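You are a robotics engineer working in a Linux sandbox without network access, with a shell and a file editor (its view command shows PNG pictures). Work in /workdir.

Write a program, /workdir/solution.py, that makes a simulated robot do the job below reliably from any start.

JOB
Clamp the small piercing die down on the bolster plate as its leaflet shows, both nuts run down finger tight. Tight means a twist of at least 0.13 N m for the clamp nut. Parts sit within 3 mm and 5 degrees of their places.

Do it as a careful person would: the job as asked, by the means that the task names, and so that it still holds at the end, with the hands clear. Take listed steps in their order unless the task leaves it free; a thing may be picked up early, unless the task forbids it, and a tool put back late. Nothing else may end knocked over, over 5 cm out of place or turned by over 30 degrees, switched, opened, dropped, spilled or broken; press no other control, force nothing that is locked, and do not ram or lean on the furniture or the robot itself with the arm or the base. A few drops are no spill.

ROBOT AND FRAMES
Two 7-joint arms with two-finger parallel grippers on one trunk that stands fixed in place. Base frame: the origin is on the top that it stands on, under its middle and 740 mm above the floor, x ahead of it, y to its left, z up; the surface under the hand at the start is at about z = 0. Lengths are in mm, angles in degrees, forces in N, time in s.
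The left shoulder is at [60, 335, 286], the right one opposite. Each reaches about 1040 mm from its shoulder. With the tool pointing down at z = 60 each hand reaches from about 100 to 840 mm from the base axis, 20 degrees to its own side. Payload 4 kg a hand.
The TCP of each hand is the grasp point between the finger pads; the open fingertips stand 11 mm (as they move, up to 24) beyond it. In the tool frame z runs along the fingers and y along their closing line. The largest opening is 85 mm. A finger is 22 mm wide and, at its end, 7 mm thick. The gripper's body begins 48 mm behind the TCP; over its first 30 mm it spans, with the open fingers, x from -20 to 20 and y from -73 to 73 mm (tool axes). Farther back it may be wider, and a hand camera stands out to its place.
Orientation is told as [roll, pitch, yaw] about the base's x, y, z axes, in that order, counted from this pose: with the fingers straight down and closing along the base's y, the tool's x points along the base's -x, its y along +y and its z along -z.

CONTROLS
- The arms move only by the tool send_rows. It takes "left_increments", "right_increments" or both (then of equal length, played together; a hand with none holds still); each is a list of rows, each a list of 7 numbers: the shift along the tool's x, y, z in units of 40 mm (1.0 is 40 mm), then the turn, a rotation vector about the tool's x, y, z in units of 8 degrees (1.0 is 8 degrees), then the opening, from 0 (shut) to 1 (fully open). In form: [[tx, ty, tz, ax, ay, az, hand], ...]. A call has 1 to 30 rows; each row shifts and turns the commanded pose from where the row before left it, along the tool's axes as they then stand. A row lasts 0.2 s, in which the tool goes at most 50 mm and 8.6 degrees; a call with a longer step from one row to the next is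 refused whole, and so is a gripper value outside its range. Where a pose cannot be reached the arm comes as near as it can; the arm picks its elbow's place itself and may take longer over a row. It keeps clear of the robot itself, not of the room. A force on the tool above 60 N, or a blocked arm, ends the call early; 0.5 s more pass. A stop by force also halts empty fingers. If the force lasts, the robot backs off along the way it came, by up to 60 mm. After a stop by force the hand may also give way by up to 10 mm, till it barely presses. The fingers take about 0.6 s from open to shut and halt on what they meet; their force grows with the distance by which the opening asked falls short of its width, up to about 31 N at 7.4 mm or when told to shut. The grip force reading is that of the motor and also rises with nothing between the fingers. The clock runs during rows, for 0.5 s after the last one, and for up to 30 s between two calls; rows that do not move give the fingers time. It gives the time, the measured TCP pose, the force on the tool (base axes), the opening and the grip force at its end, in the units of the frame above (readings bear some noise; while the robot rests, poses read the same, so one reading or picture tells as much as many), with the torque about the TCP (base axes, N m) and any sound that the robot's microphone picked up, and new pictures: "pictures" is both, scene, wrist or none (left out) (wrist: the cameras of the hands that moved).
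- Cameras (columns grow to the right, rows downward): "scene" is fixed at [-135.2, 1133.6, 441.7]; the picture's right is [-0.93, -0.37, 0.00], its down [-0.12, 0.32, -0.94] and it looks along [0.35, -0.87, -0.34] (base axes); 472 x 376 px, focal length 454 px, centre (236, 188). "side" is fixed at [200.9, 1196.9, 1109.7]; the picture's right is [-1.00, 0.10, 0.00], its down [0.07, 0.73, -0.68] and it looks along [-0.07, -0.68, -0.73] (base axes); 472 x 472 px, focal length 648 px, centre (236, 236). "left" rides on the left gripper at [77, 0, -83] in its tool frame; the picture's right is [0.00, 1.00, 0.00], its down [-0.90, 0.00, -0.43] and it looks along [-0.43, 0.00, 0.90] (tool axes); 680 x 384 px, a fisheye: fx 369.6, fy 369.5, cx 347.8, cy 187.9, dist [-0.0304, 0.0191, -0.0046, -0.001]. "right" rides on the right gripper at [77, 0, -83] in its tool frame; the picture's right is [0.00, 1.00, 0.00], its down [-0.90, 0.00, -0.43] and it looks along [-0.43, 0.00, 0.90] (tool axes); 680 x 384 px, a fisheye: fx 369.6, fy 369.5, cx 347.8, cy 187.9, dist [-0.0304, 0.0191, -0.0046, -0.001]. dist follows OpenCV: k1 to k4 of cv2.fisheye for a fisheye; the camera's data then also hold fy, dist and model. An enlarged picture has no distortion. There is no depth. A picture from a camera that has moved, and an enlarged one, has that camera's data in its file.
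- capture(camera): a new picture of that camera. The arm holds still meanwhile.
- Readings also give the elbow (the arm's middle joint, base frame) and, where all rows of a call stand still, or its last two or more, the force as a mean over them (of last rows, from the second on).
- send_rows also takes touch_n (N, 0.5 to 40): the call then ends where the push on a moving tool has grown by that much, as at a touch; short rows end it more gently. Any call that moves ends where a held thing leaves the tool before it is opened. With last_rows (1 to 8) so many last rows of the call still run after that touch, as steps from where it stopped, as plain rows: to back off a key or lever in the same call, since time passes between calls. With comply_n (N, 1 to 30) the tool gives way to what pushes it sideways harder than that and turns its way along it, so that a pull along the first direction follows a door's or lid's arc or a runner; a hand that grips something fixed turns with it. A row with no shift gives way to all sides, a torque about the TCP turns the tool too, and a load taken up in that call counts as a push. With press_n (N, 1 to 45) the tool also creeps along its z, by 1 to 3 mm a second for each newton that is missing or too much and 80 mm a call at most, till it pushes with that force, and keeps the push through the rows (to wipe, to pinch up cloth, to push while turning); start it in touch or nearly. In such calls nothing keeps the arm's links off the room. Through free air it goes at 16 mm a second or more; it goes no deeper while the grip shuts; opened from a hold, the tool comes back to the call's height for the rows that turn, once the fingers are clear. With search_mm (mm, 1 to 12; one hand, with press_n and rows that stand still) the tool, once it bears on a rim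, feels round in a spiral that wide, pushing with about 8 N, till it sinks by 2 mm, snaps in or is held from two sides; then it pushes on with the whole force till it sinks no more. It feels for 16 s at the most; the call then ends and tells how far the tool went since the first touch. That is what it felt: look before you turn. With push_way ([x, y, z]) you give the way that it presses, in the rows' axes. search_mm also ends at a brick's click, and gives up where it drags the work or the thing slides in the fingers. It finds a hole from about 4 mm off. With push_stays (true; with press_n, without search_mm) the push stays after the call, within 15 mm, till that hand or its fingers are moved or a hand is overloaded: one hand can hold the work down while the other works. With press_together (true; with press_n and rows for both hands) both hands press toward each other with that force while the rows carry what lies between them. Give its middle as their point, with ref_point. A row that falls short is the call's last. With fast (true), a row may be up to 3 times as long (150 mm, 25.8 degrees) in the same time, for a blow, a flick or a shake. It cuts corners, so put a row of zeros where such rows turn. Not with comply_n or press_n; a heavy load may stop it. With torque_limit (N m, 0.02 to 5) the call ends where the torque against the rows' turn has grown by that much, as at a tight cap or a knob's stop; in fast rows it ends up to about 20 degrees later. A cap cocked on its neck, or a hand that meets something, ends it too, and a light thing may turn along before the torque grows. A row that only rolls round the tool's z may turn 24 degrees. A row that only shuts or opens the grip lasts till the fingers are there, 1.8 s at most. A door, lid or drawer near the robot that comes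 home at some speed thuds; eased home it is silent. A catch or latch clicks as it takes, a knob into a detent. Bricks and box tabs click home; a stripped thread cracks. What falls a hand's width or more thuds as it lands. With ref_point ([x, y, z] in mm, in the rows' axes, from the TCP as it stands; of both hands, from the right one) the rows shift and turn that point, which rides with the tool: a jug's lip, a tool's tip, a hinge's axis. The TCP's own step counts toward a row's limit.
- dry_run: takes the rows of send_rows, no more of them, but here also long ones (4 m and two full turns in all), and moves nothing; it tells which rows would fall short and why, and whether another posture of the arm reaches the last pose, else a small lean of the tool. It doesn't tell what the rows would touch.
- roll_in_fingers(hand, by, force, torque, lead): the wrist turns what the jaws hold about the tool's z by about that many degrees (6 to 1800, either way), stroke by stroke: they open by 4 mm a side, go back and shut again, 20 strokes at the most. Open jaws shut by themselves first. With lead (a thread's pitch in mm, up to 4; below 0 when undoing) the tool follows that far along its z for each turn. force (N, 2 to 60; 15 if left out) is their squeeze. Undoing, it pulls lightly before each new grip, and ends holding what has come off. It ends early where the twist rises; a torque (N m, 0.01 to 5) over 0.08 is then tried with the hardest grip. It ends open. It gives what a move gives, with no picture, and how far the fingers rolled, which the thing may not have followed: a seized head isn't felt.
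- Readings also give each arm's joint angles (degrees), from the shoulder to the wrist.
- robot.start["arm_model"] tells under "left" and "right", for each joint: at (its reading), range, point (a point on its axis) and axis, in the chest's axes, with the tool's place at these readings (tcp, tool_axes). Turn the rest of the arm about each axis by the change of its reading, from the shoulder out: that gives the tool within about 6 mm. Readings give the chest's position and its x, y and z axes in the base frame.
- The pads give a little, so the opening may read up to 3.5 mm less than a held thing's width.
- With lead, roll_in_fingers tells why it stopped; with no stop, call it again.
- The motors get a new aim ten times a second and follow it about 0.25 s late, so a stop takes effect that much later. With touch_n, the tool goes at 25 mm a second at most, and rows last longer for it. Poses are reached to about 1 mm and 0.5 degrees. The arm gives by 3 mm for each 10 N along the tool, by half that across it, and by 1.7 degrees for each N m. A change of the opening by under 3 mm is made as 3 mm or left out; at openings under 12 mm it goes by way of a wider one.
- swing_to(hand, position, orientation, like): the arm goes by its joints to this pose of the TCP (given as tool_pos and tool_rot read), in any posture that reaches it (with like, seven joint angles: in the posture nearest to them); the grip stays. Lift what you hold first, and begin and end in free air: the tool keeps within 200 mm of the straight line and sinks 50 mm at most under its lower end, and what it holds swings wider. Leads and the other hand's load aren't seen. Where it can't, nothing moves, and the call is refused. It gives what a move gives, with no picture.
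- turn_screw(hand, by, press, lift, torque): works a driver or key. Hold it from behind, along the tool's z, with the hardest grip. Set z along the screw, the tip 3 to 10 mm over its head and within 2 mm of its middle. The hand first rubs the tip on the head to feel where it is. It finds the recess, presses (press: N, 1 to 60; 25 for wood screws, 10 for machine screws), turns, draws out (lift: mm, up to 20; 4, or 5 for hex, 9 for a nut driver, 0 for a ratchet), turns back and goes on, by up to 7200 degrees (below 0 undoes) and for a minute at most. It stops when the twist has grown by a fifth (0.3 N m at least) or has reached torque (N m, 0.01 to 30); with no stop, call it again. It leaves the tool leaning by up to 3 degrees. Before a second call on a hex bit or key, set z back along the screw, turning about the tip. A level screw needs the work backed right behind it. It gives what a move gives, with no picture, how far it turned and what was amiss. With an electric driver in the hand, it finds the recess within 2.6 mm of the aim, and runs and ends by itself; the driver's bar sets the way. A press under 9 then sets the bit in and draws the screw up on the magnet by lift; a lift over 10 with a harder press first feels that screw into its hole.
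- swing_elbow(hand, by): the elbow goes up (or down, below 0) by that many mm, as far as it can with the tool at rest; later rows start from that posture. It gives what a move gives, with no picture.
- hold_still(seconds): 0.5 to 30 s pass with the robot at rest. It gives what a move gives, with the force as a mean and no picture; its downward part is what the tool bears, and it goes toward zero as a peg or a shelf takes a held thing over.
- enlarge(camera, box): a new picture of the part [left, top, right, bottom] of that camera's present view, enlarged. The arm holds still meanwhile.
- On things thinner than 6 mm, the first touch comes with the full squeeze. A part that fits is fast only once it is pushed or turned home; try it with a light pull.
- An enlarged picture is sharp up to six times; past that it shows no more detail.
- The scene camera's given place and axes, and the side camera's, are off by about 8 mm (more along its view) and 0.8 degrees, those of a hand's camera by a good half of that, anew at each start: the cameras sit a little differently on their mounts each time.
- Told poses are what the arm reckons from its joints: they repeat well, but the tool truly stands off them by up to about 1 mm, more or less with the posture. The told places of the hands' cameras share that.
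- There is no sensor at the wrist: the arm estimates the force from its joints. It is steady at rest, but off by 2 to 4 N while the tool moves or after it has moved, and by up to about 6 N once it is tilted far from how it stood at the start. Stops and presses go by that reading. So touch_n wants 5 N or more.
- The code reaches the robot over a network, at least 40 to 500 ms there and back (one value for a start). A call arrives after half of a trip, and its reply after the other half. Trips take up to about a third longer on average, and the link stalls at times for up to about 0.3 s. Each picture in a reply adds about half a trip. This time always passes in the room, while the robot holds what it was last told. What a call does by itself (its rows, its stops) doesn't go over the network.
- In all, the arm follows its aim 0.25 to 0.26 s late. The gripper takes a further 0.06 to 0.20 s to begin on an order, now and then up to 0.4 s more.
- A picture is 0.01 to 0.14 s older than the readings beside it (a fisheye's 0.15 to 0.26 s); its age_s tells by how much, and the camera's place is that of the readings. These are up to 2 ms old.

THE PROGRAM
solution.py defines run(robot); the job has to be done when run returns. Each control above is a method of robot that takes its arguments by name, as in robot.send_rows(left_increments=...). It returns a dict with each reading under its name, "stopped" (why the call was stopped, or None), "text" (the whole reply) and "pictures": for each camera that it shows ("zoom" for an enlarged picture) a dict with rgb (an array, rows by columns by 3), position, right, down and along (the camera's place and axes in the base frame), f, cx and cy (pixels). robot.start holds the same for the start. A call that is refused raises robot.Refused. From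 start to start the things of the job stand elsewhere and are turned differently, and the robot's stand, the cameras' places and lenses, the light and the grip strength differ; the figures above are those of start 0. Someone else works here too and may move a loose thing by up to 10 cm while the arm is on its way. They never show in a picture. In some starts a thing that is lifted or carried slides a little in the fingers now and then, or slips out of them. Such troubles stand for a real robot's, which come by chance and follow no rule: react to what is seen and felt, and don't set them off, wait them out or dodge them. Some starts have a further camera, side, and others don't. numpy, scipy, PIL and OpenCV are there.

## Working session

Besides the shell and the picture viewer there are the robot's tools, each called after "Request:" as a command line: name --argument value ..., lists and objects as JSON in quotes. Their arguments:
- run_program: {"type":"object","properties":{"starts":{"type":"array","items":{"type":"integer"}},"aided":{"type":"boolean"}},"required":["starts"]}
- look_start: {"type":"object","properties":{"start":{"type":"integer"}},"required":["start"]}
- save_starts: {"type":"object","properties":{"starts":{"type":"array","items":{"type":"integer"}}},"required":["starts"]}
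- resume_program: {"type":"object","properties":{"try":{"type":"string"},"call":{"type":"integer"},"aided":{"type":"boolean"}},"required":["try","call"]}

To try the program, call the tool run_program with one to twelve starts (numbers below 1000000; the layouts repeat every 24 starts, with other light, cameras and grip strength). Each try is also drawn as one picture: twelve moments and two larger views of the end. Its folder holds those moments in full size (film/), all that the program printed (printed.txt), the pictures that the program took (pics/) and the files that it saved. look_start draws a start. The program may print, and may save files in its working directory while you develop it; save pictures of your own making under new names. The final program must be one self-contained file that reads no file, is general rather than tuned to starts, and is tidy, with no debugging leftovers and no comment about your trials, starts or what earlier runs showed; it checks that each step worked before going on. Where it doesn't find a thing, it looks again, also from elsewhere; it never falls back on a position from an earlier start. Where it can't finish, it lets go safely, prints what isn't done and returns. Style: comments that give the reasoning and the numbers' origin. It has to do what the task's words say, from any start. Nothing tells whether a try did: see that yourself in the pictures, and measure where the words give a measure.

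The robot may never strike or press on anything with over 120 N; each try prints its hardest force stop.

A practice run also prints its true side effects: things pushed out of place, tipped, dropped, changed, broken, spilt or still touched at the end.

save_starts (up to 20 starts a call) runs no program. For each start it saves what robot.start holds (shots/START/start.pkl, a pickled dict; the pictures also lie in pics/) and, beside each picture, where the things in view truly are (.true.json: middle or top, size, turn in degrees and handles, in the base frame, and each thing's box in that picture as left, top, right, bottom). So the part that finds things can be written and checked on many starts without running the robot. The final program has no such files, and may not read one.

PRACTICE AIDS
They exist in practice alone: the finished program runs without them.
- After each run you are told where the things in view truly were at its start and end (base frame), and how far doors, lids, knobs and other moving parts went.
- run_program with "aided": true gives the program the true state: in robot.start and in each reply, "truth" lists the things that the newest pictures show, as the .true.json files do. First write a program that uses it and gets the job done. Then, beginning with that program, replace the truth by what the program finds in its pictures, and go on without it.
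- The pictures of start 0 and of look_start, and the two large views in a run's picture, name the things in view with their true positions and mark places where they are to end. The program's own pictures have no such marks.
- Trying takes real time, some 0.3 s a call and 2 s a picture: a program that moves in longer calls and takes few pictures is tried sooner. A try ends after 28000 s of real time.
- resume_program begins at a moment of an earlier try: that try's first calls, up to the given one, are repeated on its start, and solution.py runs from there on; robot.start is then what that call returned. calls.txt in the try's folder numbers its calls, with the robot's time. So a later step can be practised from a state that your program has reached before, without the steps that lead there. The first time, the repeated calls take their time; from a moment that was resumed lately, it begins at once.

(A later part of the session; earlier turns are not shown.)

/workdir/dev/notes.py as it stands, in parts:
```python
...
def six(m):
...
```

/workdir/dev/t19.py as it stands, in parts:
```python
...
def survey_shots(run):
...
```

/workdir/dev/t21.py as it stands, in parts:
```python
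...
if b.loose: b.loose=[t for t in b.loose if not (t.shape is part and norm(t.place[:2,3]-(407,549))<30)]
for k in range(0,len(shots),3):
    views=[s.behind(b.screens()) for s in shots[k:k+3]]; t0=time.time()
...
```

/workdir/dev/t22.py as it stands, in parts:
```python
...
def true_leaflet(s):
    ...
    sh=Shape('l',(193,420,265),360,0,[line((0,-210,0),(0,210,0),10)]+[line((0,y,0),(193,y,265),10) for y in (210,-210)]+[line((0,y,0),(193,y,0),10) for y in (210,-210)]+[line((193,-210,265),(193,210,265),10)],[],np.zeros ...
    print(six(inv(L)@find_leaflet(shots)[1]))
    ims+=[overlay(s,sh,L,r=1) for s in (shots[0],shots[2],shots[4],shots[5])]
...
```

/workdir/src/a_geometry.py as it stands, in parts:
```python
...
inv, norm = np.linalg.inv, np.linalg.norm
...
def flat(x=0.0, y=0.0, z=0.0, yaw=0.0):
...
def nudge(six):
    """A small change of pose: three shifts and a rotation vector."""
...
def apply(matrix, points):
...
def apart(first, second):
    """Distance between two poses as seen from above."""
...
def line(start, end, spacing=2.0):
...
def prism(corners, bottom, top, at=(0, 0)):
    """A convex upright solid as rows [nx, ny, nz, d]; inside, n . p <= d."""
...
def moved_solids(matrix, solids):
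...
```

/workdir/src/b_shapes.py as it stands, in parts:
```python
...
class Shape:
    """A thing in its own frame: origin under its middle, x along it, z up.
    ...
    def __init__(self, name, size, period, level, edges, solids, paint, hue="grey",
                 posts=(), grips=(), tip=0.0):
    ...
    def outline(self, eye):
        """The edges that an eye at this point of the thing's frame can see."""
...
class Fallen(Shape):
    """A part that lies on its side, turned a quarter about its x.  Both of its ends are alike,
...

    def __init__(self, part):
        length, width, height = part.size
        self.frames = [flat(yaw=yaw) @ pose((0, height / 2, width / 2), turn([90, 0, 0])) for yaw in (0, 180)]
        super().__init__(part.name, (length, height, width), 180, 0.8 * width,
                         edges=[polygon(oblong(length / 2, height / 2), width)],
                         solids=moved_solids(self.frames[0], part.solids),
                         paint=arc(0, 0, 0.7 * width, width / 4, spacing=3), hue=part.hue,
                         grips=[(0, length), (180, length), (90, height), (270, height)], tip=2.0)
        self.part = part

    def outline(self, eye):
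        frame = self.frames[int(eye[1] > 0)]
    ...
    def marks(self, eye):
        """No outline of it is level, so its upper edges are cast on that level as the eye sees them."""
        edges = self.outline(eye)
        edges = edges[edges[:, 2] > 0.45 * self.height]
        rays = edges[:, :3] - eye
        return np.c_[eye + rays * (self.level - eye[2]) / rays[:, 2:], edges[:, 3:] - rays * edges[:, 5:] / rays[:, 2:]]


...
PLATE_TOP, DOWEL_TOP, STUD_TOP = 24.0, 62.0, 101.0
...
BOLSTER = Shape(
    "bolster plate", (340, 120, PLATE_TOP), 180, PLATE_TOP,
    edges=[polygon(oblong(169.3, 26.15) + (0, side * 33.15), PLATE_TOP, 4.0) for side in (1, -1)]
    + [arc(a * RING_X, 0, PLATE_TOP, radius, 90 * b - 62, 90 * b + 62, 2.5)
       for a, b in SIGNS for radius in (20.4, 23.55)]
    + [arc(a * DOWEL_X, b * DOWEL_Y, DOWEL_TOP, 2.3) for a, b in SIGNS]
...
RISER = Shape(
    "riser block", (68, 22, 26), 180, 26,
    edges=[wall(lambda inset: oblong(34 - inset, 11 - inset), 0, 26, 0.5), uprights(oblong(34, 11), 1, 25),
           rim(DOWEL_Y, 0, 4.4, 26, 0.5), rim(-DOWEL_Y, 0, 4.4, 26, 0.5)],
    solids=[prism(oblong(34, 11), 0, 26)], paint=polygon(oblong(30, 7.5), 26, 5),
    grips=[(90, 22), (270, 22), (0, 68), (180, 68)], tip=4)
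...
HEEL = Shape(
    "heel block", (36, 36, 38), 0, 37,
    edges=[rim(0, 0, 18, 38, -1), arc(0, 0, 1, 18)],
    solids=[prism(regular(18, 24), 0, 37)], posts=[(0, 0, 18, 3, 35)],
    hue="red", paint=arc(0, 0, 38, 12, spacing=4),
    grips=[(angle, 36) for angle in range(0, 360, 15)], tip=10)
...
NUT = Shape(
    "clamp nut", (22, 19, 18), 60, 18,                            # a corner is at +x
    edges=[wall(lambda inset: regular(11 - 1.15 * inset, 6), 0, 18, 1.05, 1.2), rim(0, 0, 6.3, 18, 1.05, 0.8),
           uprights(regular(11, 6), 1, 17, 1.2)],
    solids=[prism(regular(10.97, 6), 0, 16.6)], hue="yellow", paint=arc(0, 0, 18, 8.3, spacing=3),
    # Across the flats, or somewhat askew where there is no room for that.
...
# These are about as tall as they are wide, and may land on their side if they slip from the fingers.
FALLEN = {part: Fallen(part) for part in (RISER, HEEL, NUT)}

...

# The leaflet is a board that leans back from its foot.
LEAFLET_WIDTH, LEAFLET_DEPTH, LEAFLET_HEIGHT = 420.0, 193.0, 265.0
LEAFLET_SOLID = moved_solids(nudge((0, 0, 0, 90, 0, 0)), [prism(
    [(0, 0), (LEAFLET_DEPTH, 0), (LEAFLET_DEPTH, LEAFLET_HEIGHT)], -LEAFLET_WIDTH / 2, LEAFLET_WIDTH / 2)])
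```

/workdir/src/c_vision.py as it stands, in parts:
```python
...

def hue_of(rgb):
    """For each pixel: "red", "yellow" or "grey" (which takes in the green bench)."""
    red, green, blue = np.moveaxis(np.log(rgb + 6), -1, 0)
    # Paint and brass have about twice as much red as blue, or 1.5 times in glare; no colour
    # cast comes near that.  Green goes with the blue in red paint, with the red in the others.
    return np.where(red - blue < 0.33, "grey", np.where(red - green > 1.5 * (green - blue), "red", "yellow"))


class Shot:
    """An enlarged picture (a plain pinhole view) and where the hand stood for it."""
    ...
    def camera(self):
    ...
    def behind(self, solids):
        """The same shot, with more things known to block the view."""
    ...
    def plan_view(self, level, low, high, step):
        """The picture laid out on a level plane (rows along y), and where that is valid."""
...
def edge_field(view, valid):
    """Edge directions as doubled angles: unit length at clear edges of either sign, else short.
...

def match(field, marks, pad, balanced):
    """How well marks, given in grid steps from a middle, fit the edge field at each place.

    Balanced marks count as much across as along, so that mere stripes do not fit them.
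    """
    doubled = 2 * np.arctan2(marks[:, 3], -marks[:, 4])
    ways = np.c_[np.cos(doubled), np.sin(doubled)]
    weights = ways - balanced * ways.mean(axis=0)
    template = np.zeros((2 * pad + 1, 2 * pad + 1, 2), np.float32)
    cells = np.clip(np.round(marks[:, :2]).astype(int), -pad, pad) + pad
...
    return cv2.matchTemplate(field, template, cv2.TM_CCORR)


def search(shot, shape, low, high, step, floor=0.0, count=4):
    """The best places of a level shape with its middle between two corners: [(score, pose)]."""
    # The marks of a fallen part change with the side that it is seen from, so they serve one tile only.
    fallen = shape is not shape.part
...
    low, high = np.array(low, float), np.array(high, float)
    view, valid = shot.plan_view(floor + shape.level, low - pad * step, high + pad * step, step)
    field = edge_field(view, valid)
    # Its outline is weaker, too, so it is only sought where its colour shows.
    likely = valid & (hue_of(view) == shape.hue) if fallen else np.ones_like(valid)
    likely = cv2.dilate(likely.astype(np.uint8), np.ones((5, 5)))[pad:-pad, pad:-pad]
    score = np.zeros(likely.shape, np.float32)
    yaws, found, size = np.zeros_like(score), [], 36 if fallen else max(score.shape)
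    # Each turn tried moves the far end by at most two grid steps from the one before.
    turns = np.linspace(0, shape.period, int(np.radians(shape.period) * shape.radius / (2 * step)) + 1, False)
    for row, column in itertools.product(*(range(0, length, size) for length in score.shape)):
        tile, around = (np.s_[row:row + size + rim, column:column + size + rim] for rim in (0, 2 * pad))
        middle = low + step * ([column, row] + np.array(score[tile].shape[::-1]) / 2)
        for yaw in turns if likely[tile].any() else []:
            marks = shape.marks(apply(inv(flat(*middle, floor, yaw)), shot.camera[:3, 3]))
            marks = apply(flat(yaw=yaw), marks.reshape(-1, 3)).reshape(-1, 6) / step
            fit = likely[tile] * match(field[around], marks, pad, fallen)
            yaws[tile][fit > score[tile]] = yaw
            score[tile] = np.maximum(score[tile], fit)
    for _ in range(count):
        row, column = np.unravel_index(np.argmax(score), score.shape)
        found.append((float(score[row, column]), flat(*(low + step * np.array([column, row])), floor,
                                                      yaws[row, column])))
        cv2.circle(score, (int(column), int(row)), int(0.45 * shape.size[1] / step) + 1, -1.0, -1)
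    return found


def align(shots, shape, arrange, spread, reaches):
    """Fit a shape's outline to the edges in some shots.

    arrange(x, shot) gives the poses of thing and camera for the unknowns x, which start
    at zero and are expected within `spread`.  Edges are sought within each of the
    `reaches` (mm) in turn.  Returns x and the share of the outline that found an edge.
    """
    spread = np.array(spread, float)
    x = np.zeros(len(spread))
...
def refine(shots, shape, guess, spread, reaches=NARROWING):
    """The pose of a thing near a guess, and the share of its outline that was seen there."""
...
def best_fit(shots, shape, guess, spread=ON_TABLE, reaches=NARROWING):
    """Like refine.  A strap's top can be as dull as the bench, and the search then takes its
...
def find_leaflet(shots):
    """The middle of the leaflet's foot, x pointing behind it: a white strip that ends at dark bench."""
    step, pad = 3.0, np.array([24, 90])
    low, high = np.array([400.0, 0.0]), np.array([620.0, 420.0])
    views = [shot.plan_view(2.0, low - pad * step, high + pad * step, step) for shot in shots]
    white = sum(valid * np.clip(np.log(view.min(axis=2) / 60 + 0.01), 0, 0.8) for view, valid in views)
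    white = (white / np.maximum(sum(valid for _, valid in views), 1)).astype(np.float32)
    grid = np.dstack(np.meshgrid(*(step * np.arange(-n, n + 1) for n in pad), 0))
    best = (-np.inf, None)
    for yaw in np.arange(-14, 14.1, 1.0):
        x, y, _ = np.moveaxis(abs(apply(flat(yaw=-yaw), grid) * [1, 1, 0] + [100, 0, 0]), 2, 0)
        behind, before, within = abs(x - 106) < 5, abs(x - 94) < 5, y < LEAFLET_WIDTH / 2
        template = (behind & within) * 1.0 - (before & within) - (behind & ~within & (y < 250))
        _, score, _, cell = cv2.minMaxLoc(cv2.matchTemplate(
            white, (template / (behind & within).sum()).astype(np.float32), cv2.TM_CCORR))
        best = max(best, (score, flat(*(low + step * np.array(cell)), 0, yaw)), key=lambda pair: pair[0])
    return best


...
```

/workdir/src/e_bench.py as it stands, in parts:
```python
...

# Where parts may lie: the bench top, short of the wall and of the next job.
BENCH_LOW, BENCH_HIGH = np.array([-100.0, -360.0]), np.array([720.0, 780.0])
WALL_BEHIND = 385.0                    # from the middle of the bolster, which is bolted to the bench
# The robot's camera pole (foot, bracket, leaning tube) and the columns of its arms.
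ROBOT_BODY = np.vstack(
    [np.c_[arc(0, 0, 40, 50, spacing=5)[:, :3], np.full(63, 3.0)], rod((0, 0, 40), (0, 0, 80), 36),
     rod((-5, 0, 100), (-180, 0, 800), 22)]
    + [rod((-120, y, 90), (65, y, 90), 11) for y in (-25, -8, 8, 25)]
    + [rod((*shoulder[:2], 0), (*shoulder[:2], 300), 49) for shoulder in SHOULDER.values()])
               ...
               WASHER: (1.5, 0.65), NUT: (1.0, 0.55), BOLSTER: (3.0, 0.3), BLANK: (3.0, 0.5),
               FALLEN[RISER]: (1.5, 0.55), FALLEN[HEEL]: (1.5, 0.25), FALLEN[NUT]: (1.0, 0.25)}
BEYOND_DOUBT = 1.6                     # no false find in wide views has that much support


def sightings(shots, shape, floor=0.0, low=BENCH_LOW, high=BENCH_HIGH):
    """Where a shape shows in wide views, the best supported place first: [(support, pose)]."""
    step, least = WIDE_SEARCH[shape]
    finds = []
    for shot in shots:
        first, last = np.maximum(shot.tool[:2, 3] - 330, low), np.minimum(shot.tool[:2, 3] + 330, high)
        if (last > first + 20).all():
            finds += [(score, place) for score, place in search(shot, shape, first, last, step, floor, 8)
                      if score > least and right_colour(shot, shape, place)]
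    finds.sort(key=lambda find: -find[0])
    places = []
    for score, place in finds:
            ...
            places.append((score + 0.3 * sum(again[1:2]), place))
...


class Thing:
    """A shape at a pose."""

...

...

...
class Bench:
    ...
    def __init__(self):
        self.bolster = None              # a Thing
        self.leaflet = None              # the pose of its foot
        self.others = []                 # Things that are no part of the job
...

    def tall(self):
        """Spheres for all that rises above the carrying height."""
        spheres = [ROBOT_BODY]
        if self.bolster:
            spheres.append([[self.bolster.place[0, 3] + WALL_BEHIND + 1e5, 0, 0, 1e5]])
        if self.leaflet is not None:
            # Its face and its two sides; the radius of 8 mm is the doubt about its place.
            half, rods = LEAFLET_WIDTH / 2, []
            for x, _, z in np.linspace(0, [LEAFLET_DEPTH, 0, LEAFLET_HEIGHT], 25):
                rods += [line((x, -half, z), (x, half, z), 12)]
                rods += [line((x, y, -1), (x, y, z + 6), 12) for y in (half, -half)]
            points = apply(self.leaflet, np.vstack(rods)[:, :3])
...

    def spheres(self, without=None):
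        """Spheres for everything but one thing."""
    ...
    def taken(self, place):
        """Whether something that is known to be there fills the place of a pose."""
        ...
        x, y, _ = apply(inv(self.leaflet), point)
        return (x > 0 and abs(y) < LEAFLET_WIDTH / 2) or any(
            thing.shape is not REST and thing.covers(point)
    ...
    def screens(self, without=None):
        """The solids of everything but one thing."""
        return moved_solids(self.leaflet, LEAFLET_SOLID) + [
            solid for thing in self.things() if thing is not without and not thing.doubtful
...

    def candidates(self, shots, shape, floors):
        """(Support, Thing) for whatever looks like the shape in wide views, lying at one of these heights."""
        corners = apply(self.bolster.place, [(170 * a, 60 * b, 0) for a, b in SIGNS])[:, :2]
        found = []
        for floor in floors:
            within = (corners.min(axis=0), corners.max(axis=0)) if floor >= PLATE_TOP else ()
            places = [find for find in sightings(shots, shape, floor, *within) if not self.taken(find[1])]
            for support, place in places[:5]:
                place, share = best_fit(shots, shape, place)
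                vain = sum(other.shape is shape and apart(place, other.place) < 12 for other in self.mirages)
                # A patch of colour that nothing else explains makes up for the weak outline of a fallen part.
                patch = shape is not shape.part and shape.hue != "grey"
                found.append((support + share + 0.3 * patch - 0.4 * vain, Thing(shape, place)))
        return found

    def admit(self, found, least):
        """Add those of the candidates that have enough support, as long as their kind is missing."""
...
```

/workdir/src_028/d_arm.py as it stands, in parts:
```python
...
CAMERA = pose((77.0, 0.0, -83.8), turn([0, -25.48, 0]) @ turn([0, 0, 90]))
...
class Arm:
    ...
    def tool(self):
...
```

View /tmp/o.png

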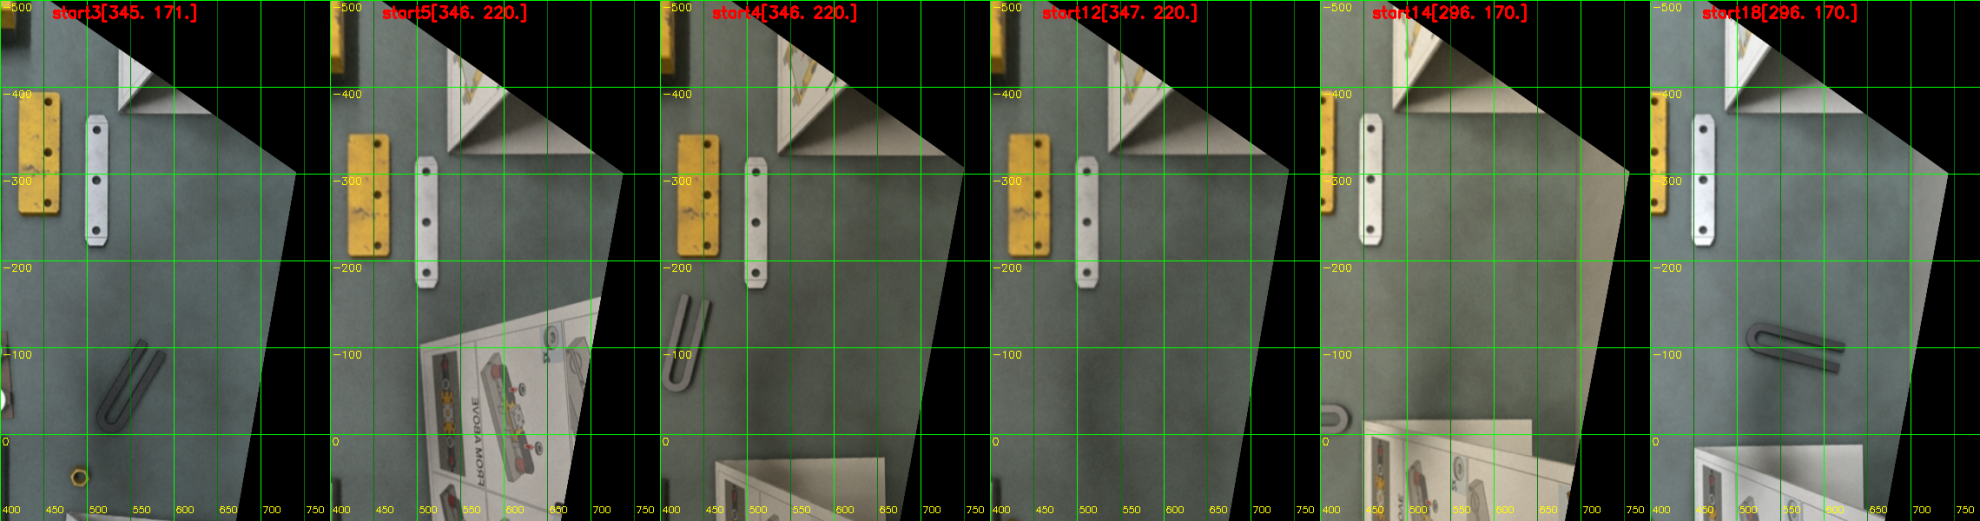

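```bash
cd /workdir && python3 - <<'EOF'
p='src/b_shapes.py'; s=open(p).read()
a=s.index('# The leaflet is a board')
s=s[:a]+'''# The leaflet is a folded card.  One half lies on the bench, the other leans back over it from the
# fold, which is its origin.
FACE_TOP = np.array([149.0, 0.0, 265.0])
LEAFLET = Shape(
    "leaflet", (193, 420, 265), 360, 0,
    edges=[line((0, -210, 0), (0, 210, 0), 6)]
    + [line((0, y, 0), np.add(end, (0, y, 0)), 6) for y in (210, -210) for end in (FACE_TOP, (193, 0, 0))],
    solids=moved_solids(nudge((0, 0, 0, 90, 0, 0)), [prism([(0, 0), (4, 0), (153, 265), (149, 265)], -210, 210)]),
    paint=line((0, -200, 0), (0, 200, 0), 40))

'''
s=s.replace('''    def __init__(self, part):
        length''','''    def __init__(self, part, upper):
        length''')
s=s.replace("180, 0.8 * width,\n","180, (upper + width) / 2,\n")
s=s.replace('''        self.part = part

''','''        self.part, self.upper = part, upper

''')
s=s.replace('''        """No outline of it is level, so its upper edges are cast on that level as the eye sees them."""
        edges = self.outline(eye)
        edges = edges[edges[:, 2] > 0.45 * self.height]
''','''        """Its edges above the height `upper`, cast on that level as the eye sees them."""
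        edges = self.outline(eye)
        edges = edges[edges[:, 2] > self.upper]
''')
s=s.replace("FALLEN = {part: Fallen(part) for part in (RISER, HEEL, NUT)}","FALLEN = {RISER: Fallen(RISER, 21), HEEL: Fallen(HEEL, 12), NUT: Fallen(NUT, 8)}")
open(p,'w').write(s)

p='src/c_vision.py'; s=open(p).read()
a=s.index('def match('); b=s.index('def align(')
s=s[:a]+'''def search(shot, shape, low, high, step, floor=0.0, count=4):
    """The best places of a level shape with its middle between two corners: [(score, pose)]."""
    fallen = shape is not shape.part
    pad = int((shape.radius + fallen * shape.height / 3) / step) + 3
    low, high = np.array(low, float), np.array(high, float)
    field = edge_field(*shot.plan_view(floor + shape.level, low - pad * step, high + pad * step, step))
    # Each turn tried moves the far end by at most two grid steps from the one before.
    turns = np.linspace(0, shape.period, int(np.radians(shape.period) * shape.radius / (2 * step)) + 1, False)
    score = np.full(np.array(field.shape[:2]) - 2 * pad, -1.0, np.float32)
    yaws, found = np.zeros_like(score), []
    for yaw in turns:
        marks = shape.marks(apply(inv(flat(*(low + high) / 2, floor, yaw)), shot.camera[:3, 3]))
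        points, tangents = apply(flat(yaw=yaw), marks[:, :3]), apply(flat(yaw=yaw), marks[:, 3:])
        doubled = 2 * np.arctan2(tangents[:, 0], -tangents[:, 1])
        ways = np.c_[np.cos(doubled), np.sin(doubled)]
        # A fallen part shows mostly parallel edges; without their mean, mere stripes do not match it.
        weights = ways - fallen * ways.mean(axis=0)
        template = np.zeros((2 * pad + 1, 2 * pad + 1, 2), np.float32)
        cells = np.clip(np.round(points[:, :2] / step).astype(int), -pad, pad) + pad
        np.add.at(template, (cells[:, 1], cells[:, 0]), weights / (weights * ways).sum())
        match = cv2.matchTemplate(field, template, cv2.TM_CCORR)
        yaws[match > score] = yaw
        score = np.maximum(score, match)
    for _ in range(count):
        row, column = np.unravel_index(np.argmax(score), score.shape)
        found.append((float(score[row, column]), flat(*(low + step * np.array([column, row])), floor,
                                                      yaws[row, column])))
        cv2.circle(score, (int(column), int(row)), int(0.45 * shape.size[1] / step) + 1, -1.0, -1)
    return found


def patches(shot, shape, low, high, step, floor):
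    """Places between two corners where a patch of a shape's colour and size shows, however it lies."""
    view, valid = shot.plan_view(floor + shape.height / 2, low, high, step)
    # The washers' brown rest is nearly yellow, but duller than this.
    _, _, stats, middles = cv2.connectedComponentsWithStats((hue_of(view, 0.5) == shape.hue).astype(np.uint8))
    areas = stats[:, cv2.CC_STAT_AREA] * step ** 2 / (shape.size[0] * shape.size[1])
    return [flat(*(low + step * middle), floor) for middle, area in zip(middles[1:], areas[1:])
            if 0.35 < area < 3 and valid[int(middle[1]), int(middle[0])]]


'''+s[b:]
s=s.replace("def hue_of(rgb):","def hue_of(rgb, least=0.33):").replace('np.where(red - blue < 0.33, "grey"','np.where(red - blue < least, "grey"')
s=s.replace("y < LEAFLET_WIDTH / 2","y < LEAFLET.size[1] / 2")
s=s.replace('''    """The middle of the leaflet's foot, x pointing behind it: a white strip that ends at dark bench."""''','''    """The pose of the leaflet, found by its fold: a white strip that ends at dark bench."""''')
s=s.replace('''key=lambda pair: pair[0])
    return best
''','''key=lambda pair: pair[0])
    return refine(shots, LEAFLET, best[1], (3, 8, 0.01, 0.01, 0.3, 1), (12, 9, 7, 5, 4, 3, 2))[0]
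''')
open(p,'w').write(s)

p='src/e_bench.py'; s=open(p).read()
s=s.replace('''# Where parts may lie: the bench top, short of the wall and of the next job.
BENCH_LOW, BENCH_HIGH = np.array([-100.0, -360.0]), np.array([720.0, 780.0])
WALL_BEHIND = 385.0                    # from the middle of the bolster, which is bolted to the bench
''','''BENCH = np.array([(-100.0, -360.0), (720.0, 780.0)])    # corners of the part of the bench top that is in reach
# The bolster is bolted to the bench.  Counted from its middle, there stand:
WALL_BEHIND = 385.0                    # the wall
NEXT_JOB = -400.0                      # the things of the next job, from here on to the right
NEXT_LEAFLET = (190.0, -750.0)         # and that job's leaflet
''')
s=s.replace('''               FALLEN[RISER]: (1.5, 0.55), FALLEN[HEEL]: (1.5, 0.25), FALLEN[NUT]: (1.0, 0.25)}
BEYOND_DOUBT = 1.6                     # no false find in wide views has that much support
''','''               FALLEN[RISER]: (1.5, 0.55), FALLEN[HEEL]: (2.0, 0.0), FALLEN[NUT]: (1.5, 0.0)}
BY_COLOUR = (FALLEN[HEEL], FALLEN[NUT])                 # from afar, these have too faint an outline
BEYOND_DOUBT = 1.6                     # no false find in wide views has that much support
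PATCH = 1.22                           # what a patch counts for: in two views, just short of that
''')
s=s.replace('''def sightings(shots, shape, floor=0.0, low=BENCH_LOW, high=BENCH_HIGH):''','''def sightings(shots, shape, floor=0.0, area=BENCH):''')
s=s.replace('''        first, last = np.maximum(shot.tool[:2, 3] - 330, low), np.minimum(shot.tool[:2, 3] + 330, high)
        if (last > first + 20).all():
            finds += [(score, place) for score, place in search(shot, shape, first, last, step, floor, 8)
''','''        low, high = np.maximum(shot.tool[:2, 3] - 330, area[0]), np.minimum(shot.tool[:2, 3] + 330, area[1])
        if (high < low + 20).any():
            continue
        if shape in BY_COLOUR:
            finds += [(PATCH, place) for place in patches(shot, shape, low, high, step, floor)]
        else:
            finds += [(score, place) for score, place in search(shot, shape, low, high, step, floor, 8)
''')
a=s.index('    def tall(self):'); b=s.index('    def spheres(self, without')
s=s[:a]+'''    def tall(self):
        """Spheres for all that rises above the carrying height."""
        spheres = [ROBOT_BODY]
        if self.bolster:
            x, y, _ = self.bolster.place[:3, 3]
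            spheres += [[[x + WALL_BEHIND + 1e5, 0, 0, 1e5]], leaflet_face(flat(x, y) @ flat(*NEXT_LEAFLET), 30)]
        if self.leaflet is not None:
            spheres.append(leaflet_face(self.leaflet, 10))
        return np.vstack(spheres)

'''+s[b:]
s=s.replace('''class Thing:
''','''def leaflet_face(place, spacing):
    """The leaning face of a leaflet as touching spheres."""
    half = np.array([0, LEAFLET.size[1] / 2, 0])
    points = np.vstack([np.linspace(middle - half, middle + half, int(2 * half[1] / spacing) + 1)
                        for middle in np.linspace(0, FACE_TOP, int(norm(FACE_TOP) / spacing) + 1)])
    return np.c_[apply(place, points), np.full(len(points), spacing / 2)]


class Thing:
''')
s=s.replace("abs(y) < LEAFLET_WIDTH / 2","abs(y) < LEAFLET.size[1] / 2").replace("moved_solids(self.leaflet, LEAFLET_SOLID)","moved_solids(self.leaflet, LEAFLET.solids)")
s=s.replace("self.leaflet = None              # the pose of its foot","self.leaflet = None              # its pose")
a=s.index('    def candidates(self'); b=s.index('    def admit(self')
s=s[:a]+'''    def candidates(self, shots, shape, floors):
        """(Support, Thing) for whatever looks like the shape in wide views, lying at one of these heights."""
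        corners = apply(self.bolster.place, BOLSTER.corners)[:, :2]
        on_bolster = corners.min(axis=0), corners.max(axis=0)
        on_bench = (BENCH[0, 0], self.bolster.place[1, 3] + NEXT_JOB), BENCH[1]
        found = []
        for floor in floors:
            places = sightings(shots, shape, floor, on_bolster if floor >= PLATE_TOP else on_bench)
            for support, place in [find for find in places if not self.taken(find[1])][:5]:
                place, share = (place, 0.0) if shape in BY_COLOUR else best_fit(shots, shape, place)
                vain = sum(other.shape is shape and apart(place, other.place) < 12 for other in self.mirages)
                found.append((support + share - 0.4 * vain, Thing(shape, place)))
        return found

'''+s[b:]
open(p,'w').write(s)
p='src/g_job.py'; s=open(p).read()
s=s.replace("find_leaflet(shots)[1]","find_leaflet(shots)")
open(p,'w').write(s)
EOF
sed -i 's/find_leaflet(shots)\[1\]/find_leaflet(shots)/' dev/t19.py dev/t22.py
cat > dev/t26.py <<'EOF'
exec(open('dev/t22.py').read().split("if __name__=='__main__':\n  ims")[0])
for run in sorted(glob.glob('runs/028*')+glob.glob('runs/025*')):
    try: shots,M=survey_shots(run)
    except Exception as e: print(run,e); continue
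    L=true_leaflet(int(run.split('start')[1])); left=[Shot.behind(s,[]) for s in shots[:3]]
    for s in left: s.mount=CAMERA
    print(run,six(inv(L)@find_leaflet(shots))[[0,1,4,5]],six(inv(L)@find_leaflet(left))[[0,1,4,5]],flush=True)
EOF
python3 dev/t26.py & (python3 dev/t21.py 028_start12 riser 101 9 0; sed -i 's/^for k in range(0,len(shots),3):/b.leaflet=flat(459.9,295.6,0,5) if "start3" in run else b.leaflet\nfor k in range(0,len(shots),3):/' dev/t21.py; python3 dev/t21.py 028_start3 nut 529 9 10) > /tmp/a.txt; wait; cat /tmp/a.txt
```

```text
runs/025_start12 [ 1.46 -0.04 -0.15 -0.08] [-7.93 -3.84 -0.06  0.4 ]
runs/025_start14 [-0.53 -0.28 -0.36  0.39] [-4.09 -4.61 -0.04 -0.01]
runs/025_start16 [ 0.3  -1.08  0.2  -0.5 ] [-0.43  3.   -0.05  0.28]
runs/025_start2 [ 1.33  0.01 -0.2  -0.34] [ 5.97 -2.99 -0.01 -0.04]
runs/025_start3 [ 1.36 -1.28  0.11 -0.04] [ -77.25 -195.36    0.06    9.03]
runs/025_start5 [ 2.74 -2.26 -0.05  0.27] [ 3.49 73.55 -0.04  0.22]
runs/028_start12 [ 2.06 -0.28 -0.23  0.41] [-8.07 -3.81 -0.06  0.36]
runs/028_start14 [-0.58  0.08 -0.34  0.64] [-3.84 -4.55 -0.01 -0.09]
runs/028_start18 [ 2.81 -2.23  0.12  0.19] [ 1.4   0.33  0.   -0.16]
runs/028_start3 [ 1.94 -1.6  -0.07 -0.16] [ -77.83 -197.36    0.01    9.23]
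runs/028_start4 [ 0.39 -3.37  0.12 -0.26] [-0.91 -2.27  0.04  0.08]
runs/028_start5 [ 2.5  -2.4  -0.11  0.36] [ 3.44 73.67 -0.03  0.01]
0 True 0s [(1.03, [180.0, 283.0, 0.0])]
0 True 3s []
0 False 4s [(1.84, [407.0, 549.0, -0.0]), (0.88, [312.0, -64.0, -0.0]), (0.86, [123.0, 748.0, 0.0]), (0.84, [386.0, 389.0, 24.0]), (0.73, [405.0, 388.0, 62.0])]
3 True 0s []
3 True 3s []
3 False 5s [(0.93, [384.0, 56.0, 24.0]), (0.87, [351.0, 77.0, 24.0]), (0.74, [363.0, 62.0, 62.0])]
6 True 0s []
6 True 3s []
6 False 4s [(0.94, [313.0, 62.0, 24.0]), (0.91, [383.0, 58.0, 24.0]), (0.85, [11.0, -15.0, 0.0]), (0.77, [345.0, 75.0, 62.0]), (0.73, [400.0, 75.0, 62.0])]
0 True 0s []
0 True 1s []
0 False 2s [(1.22, [510.0, 68.0, 0.0]), (1.22, [348.0, 125.0, 62.0])]
3 True 0s [(1.0, [510.0, 79.0, 0.0])]
3 True 1s []
3 False 2s [(1.59, [510.0, 79.0, 0.0]), (1.22, [348.0, 127.0, 62.0])]
6 True 0s []
6 True 1s []
6 False 2s [(1.59, [509.0, 78.0, 0.0])]
```

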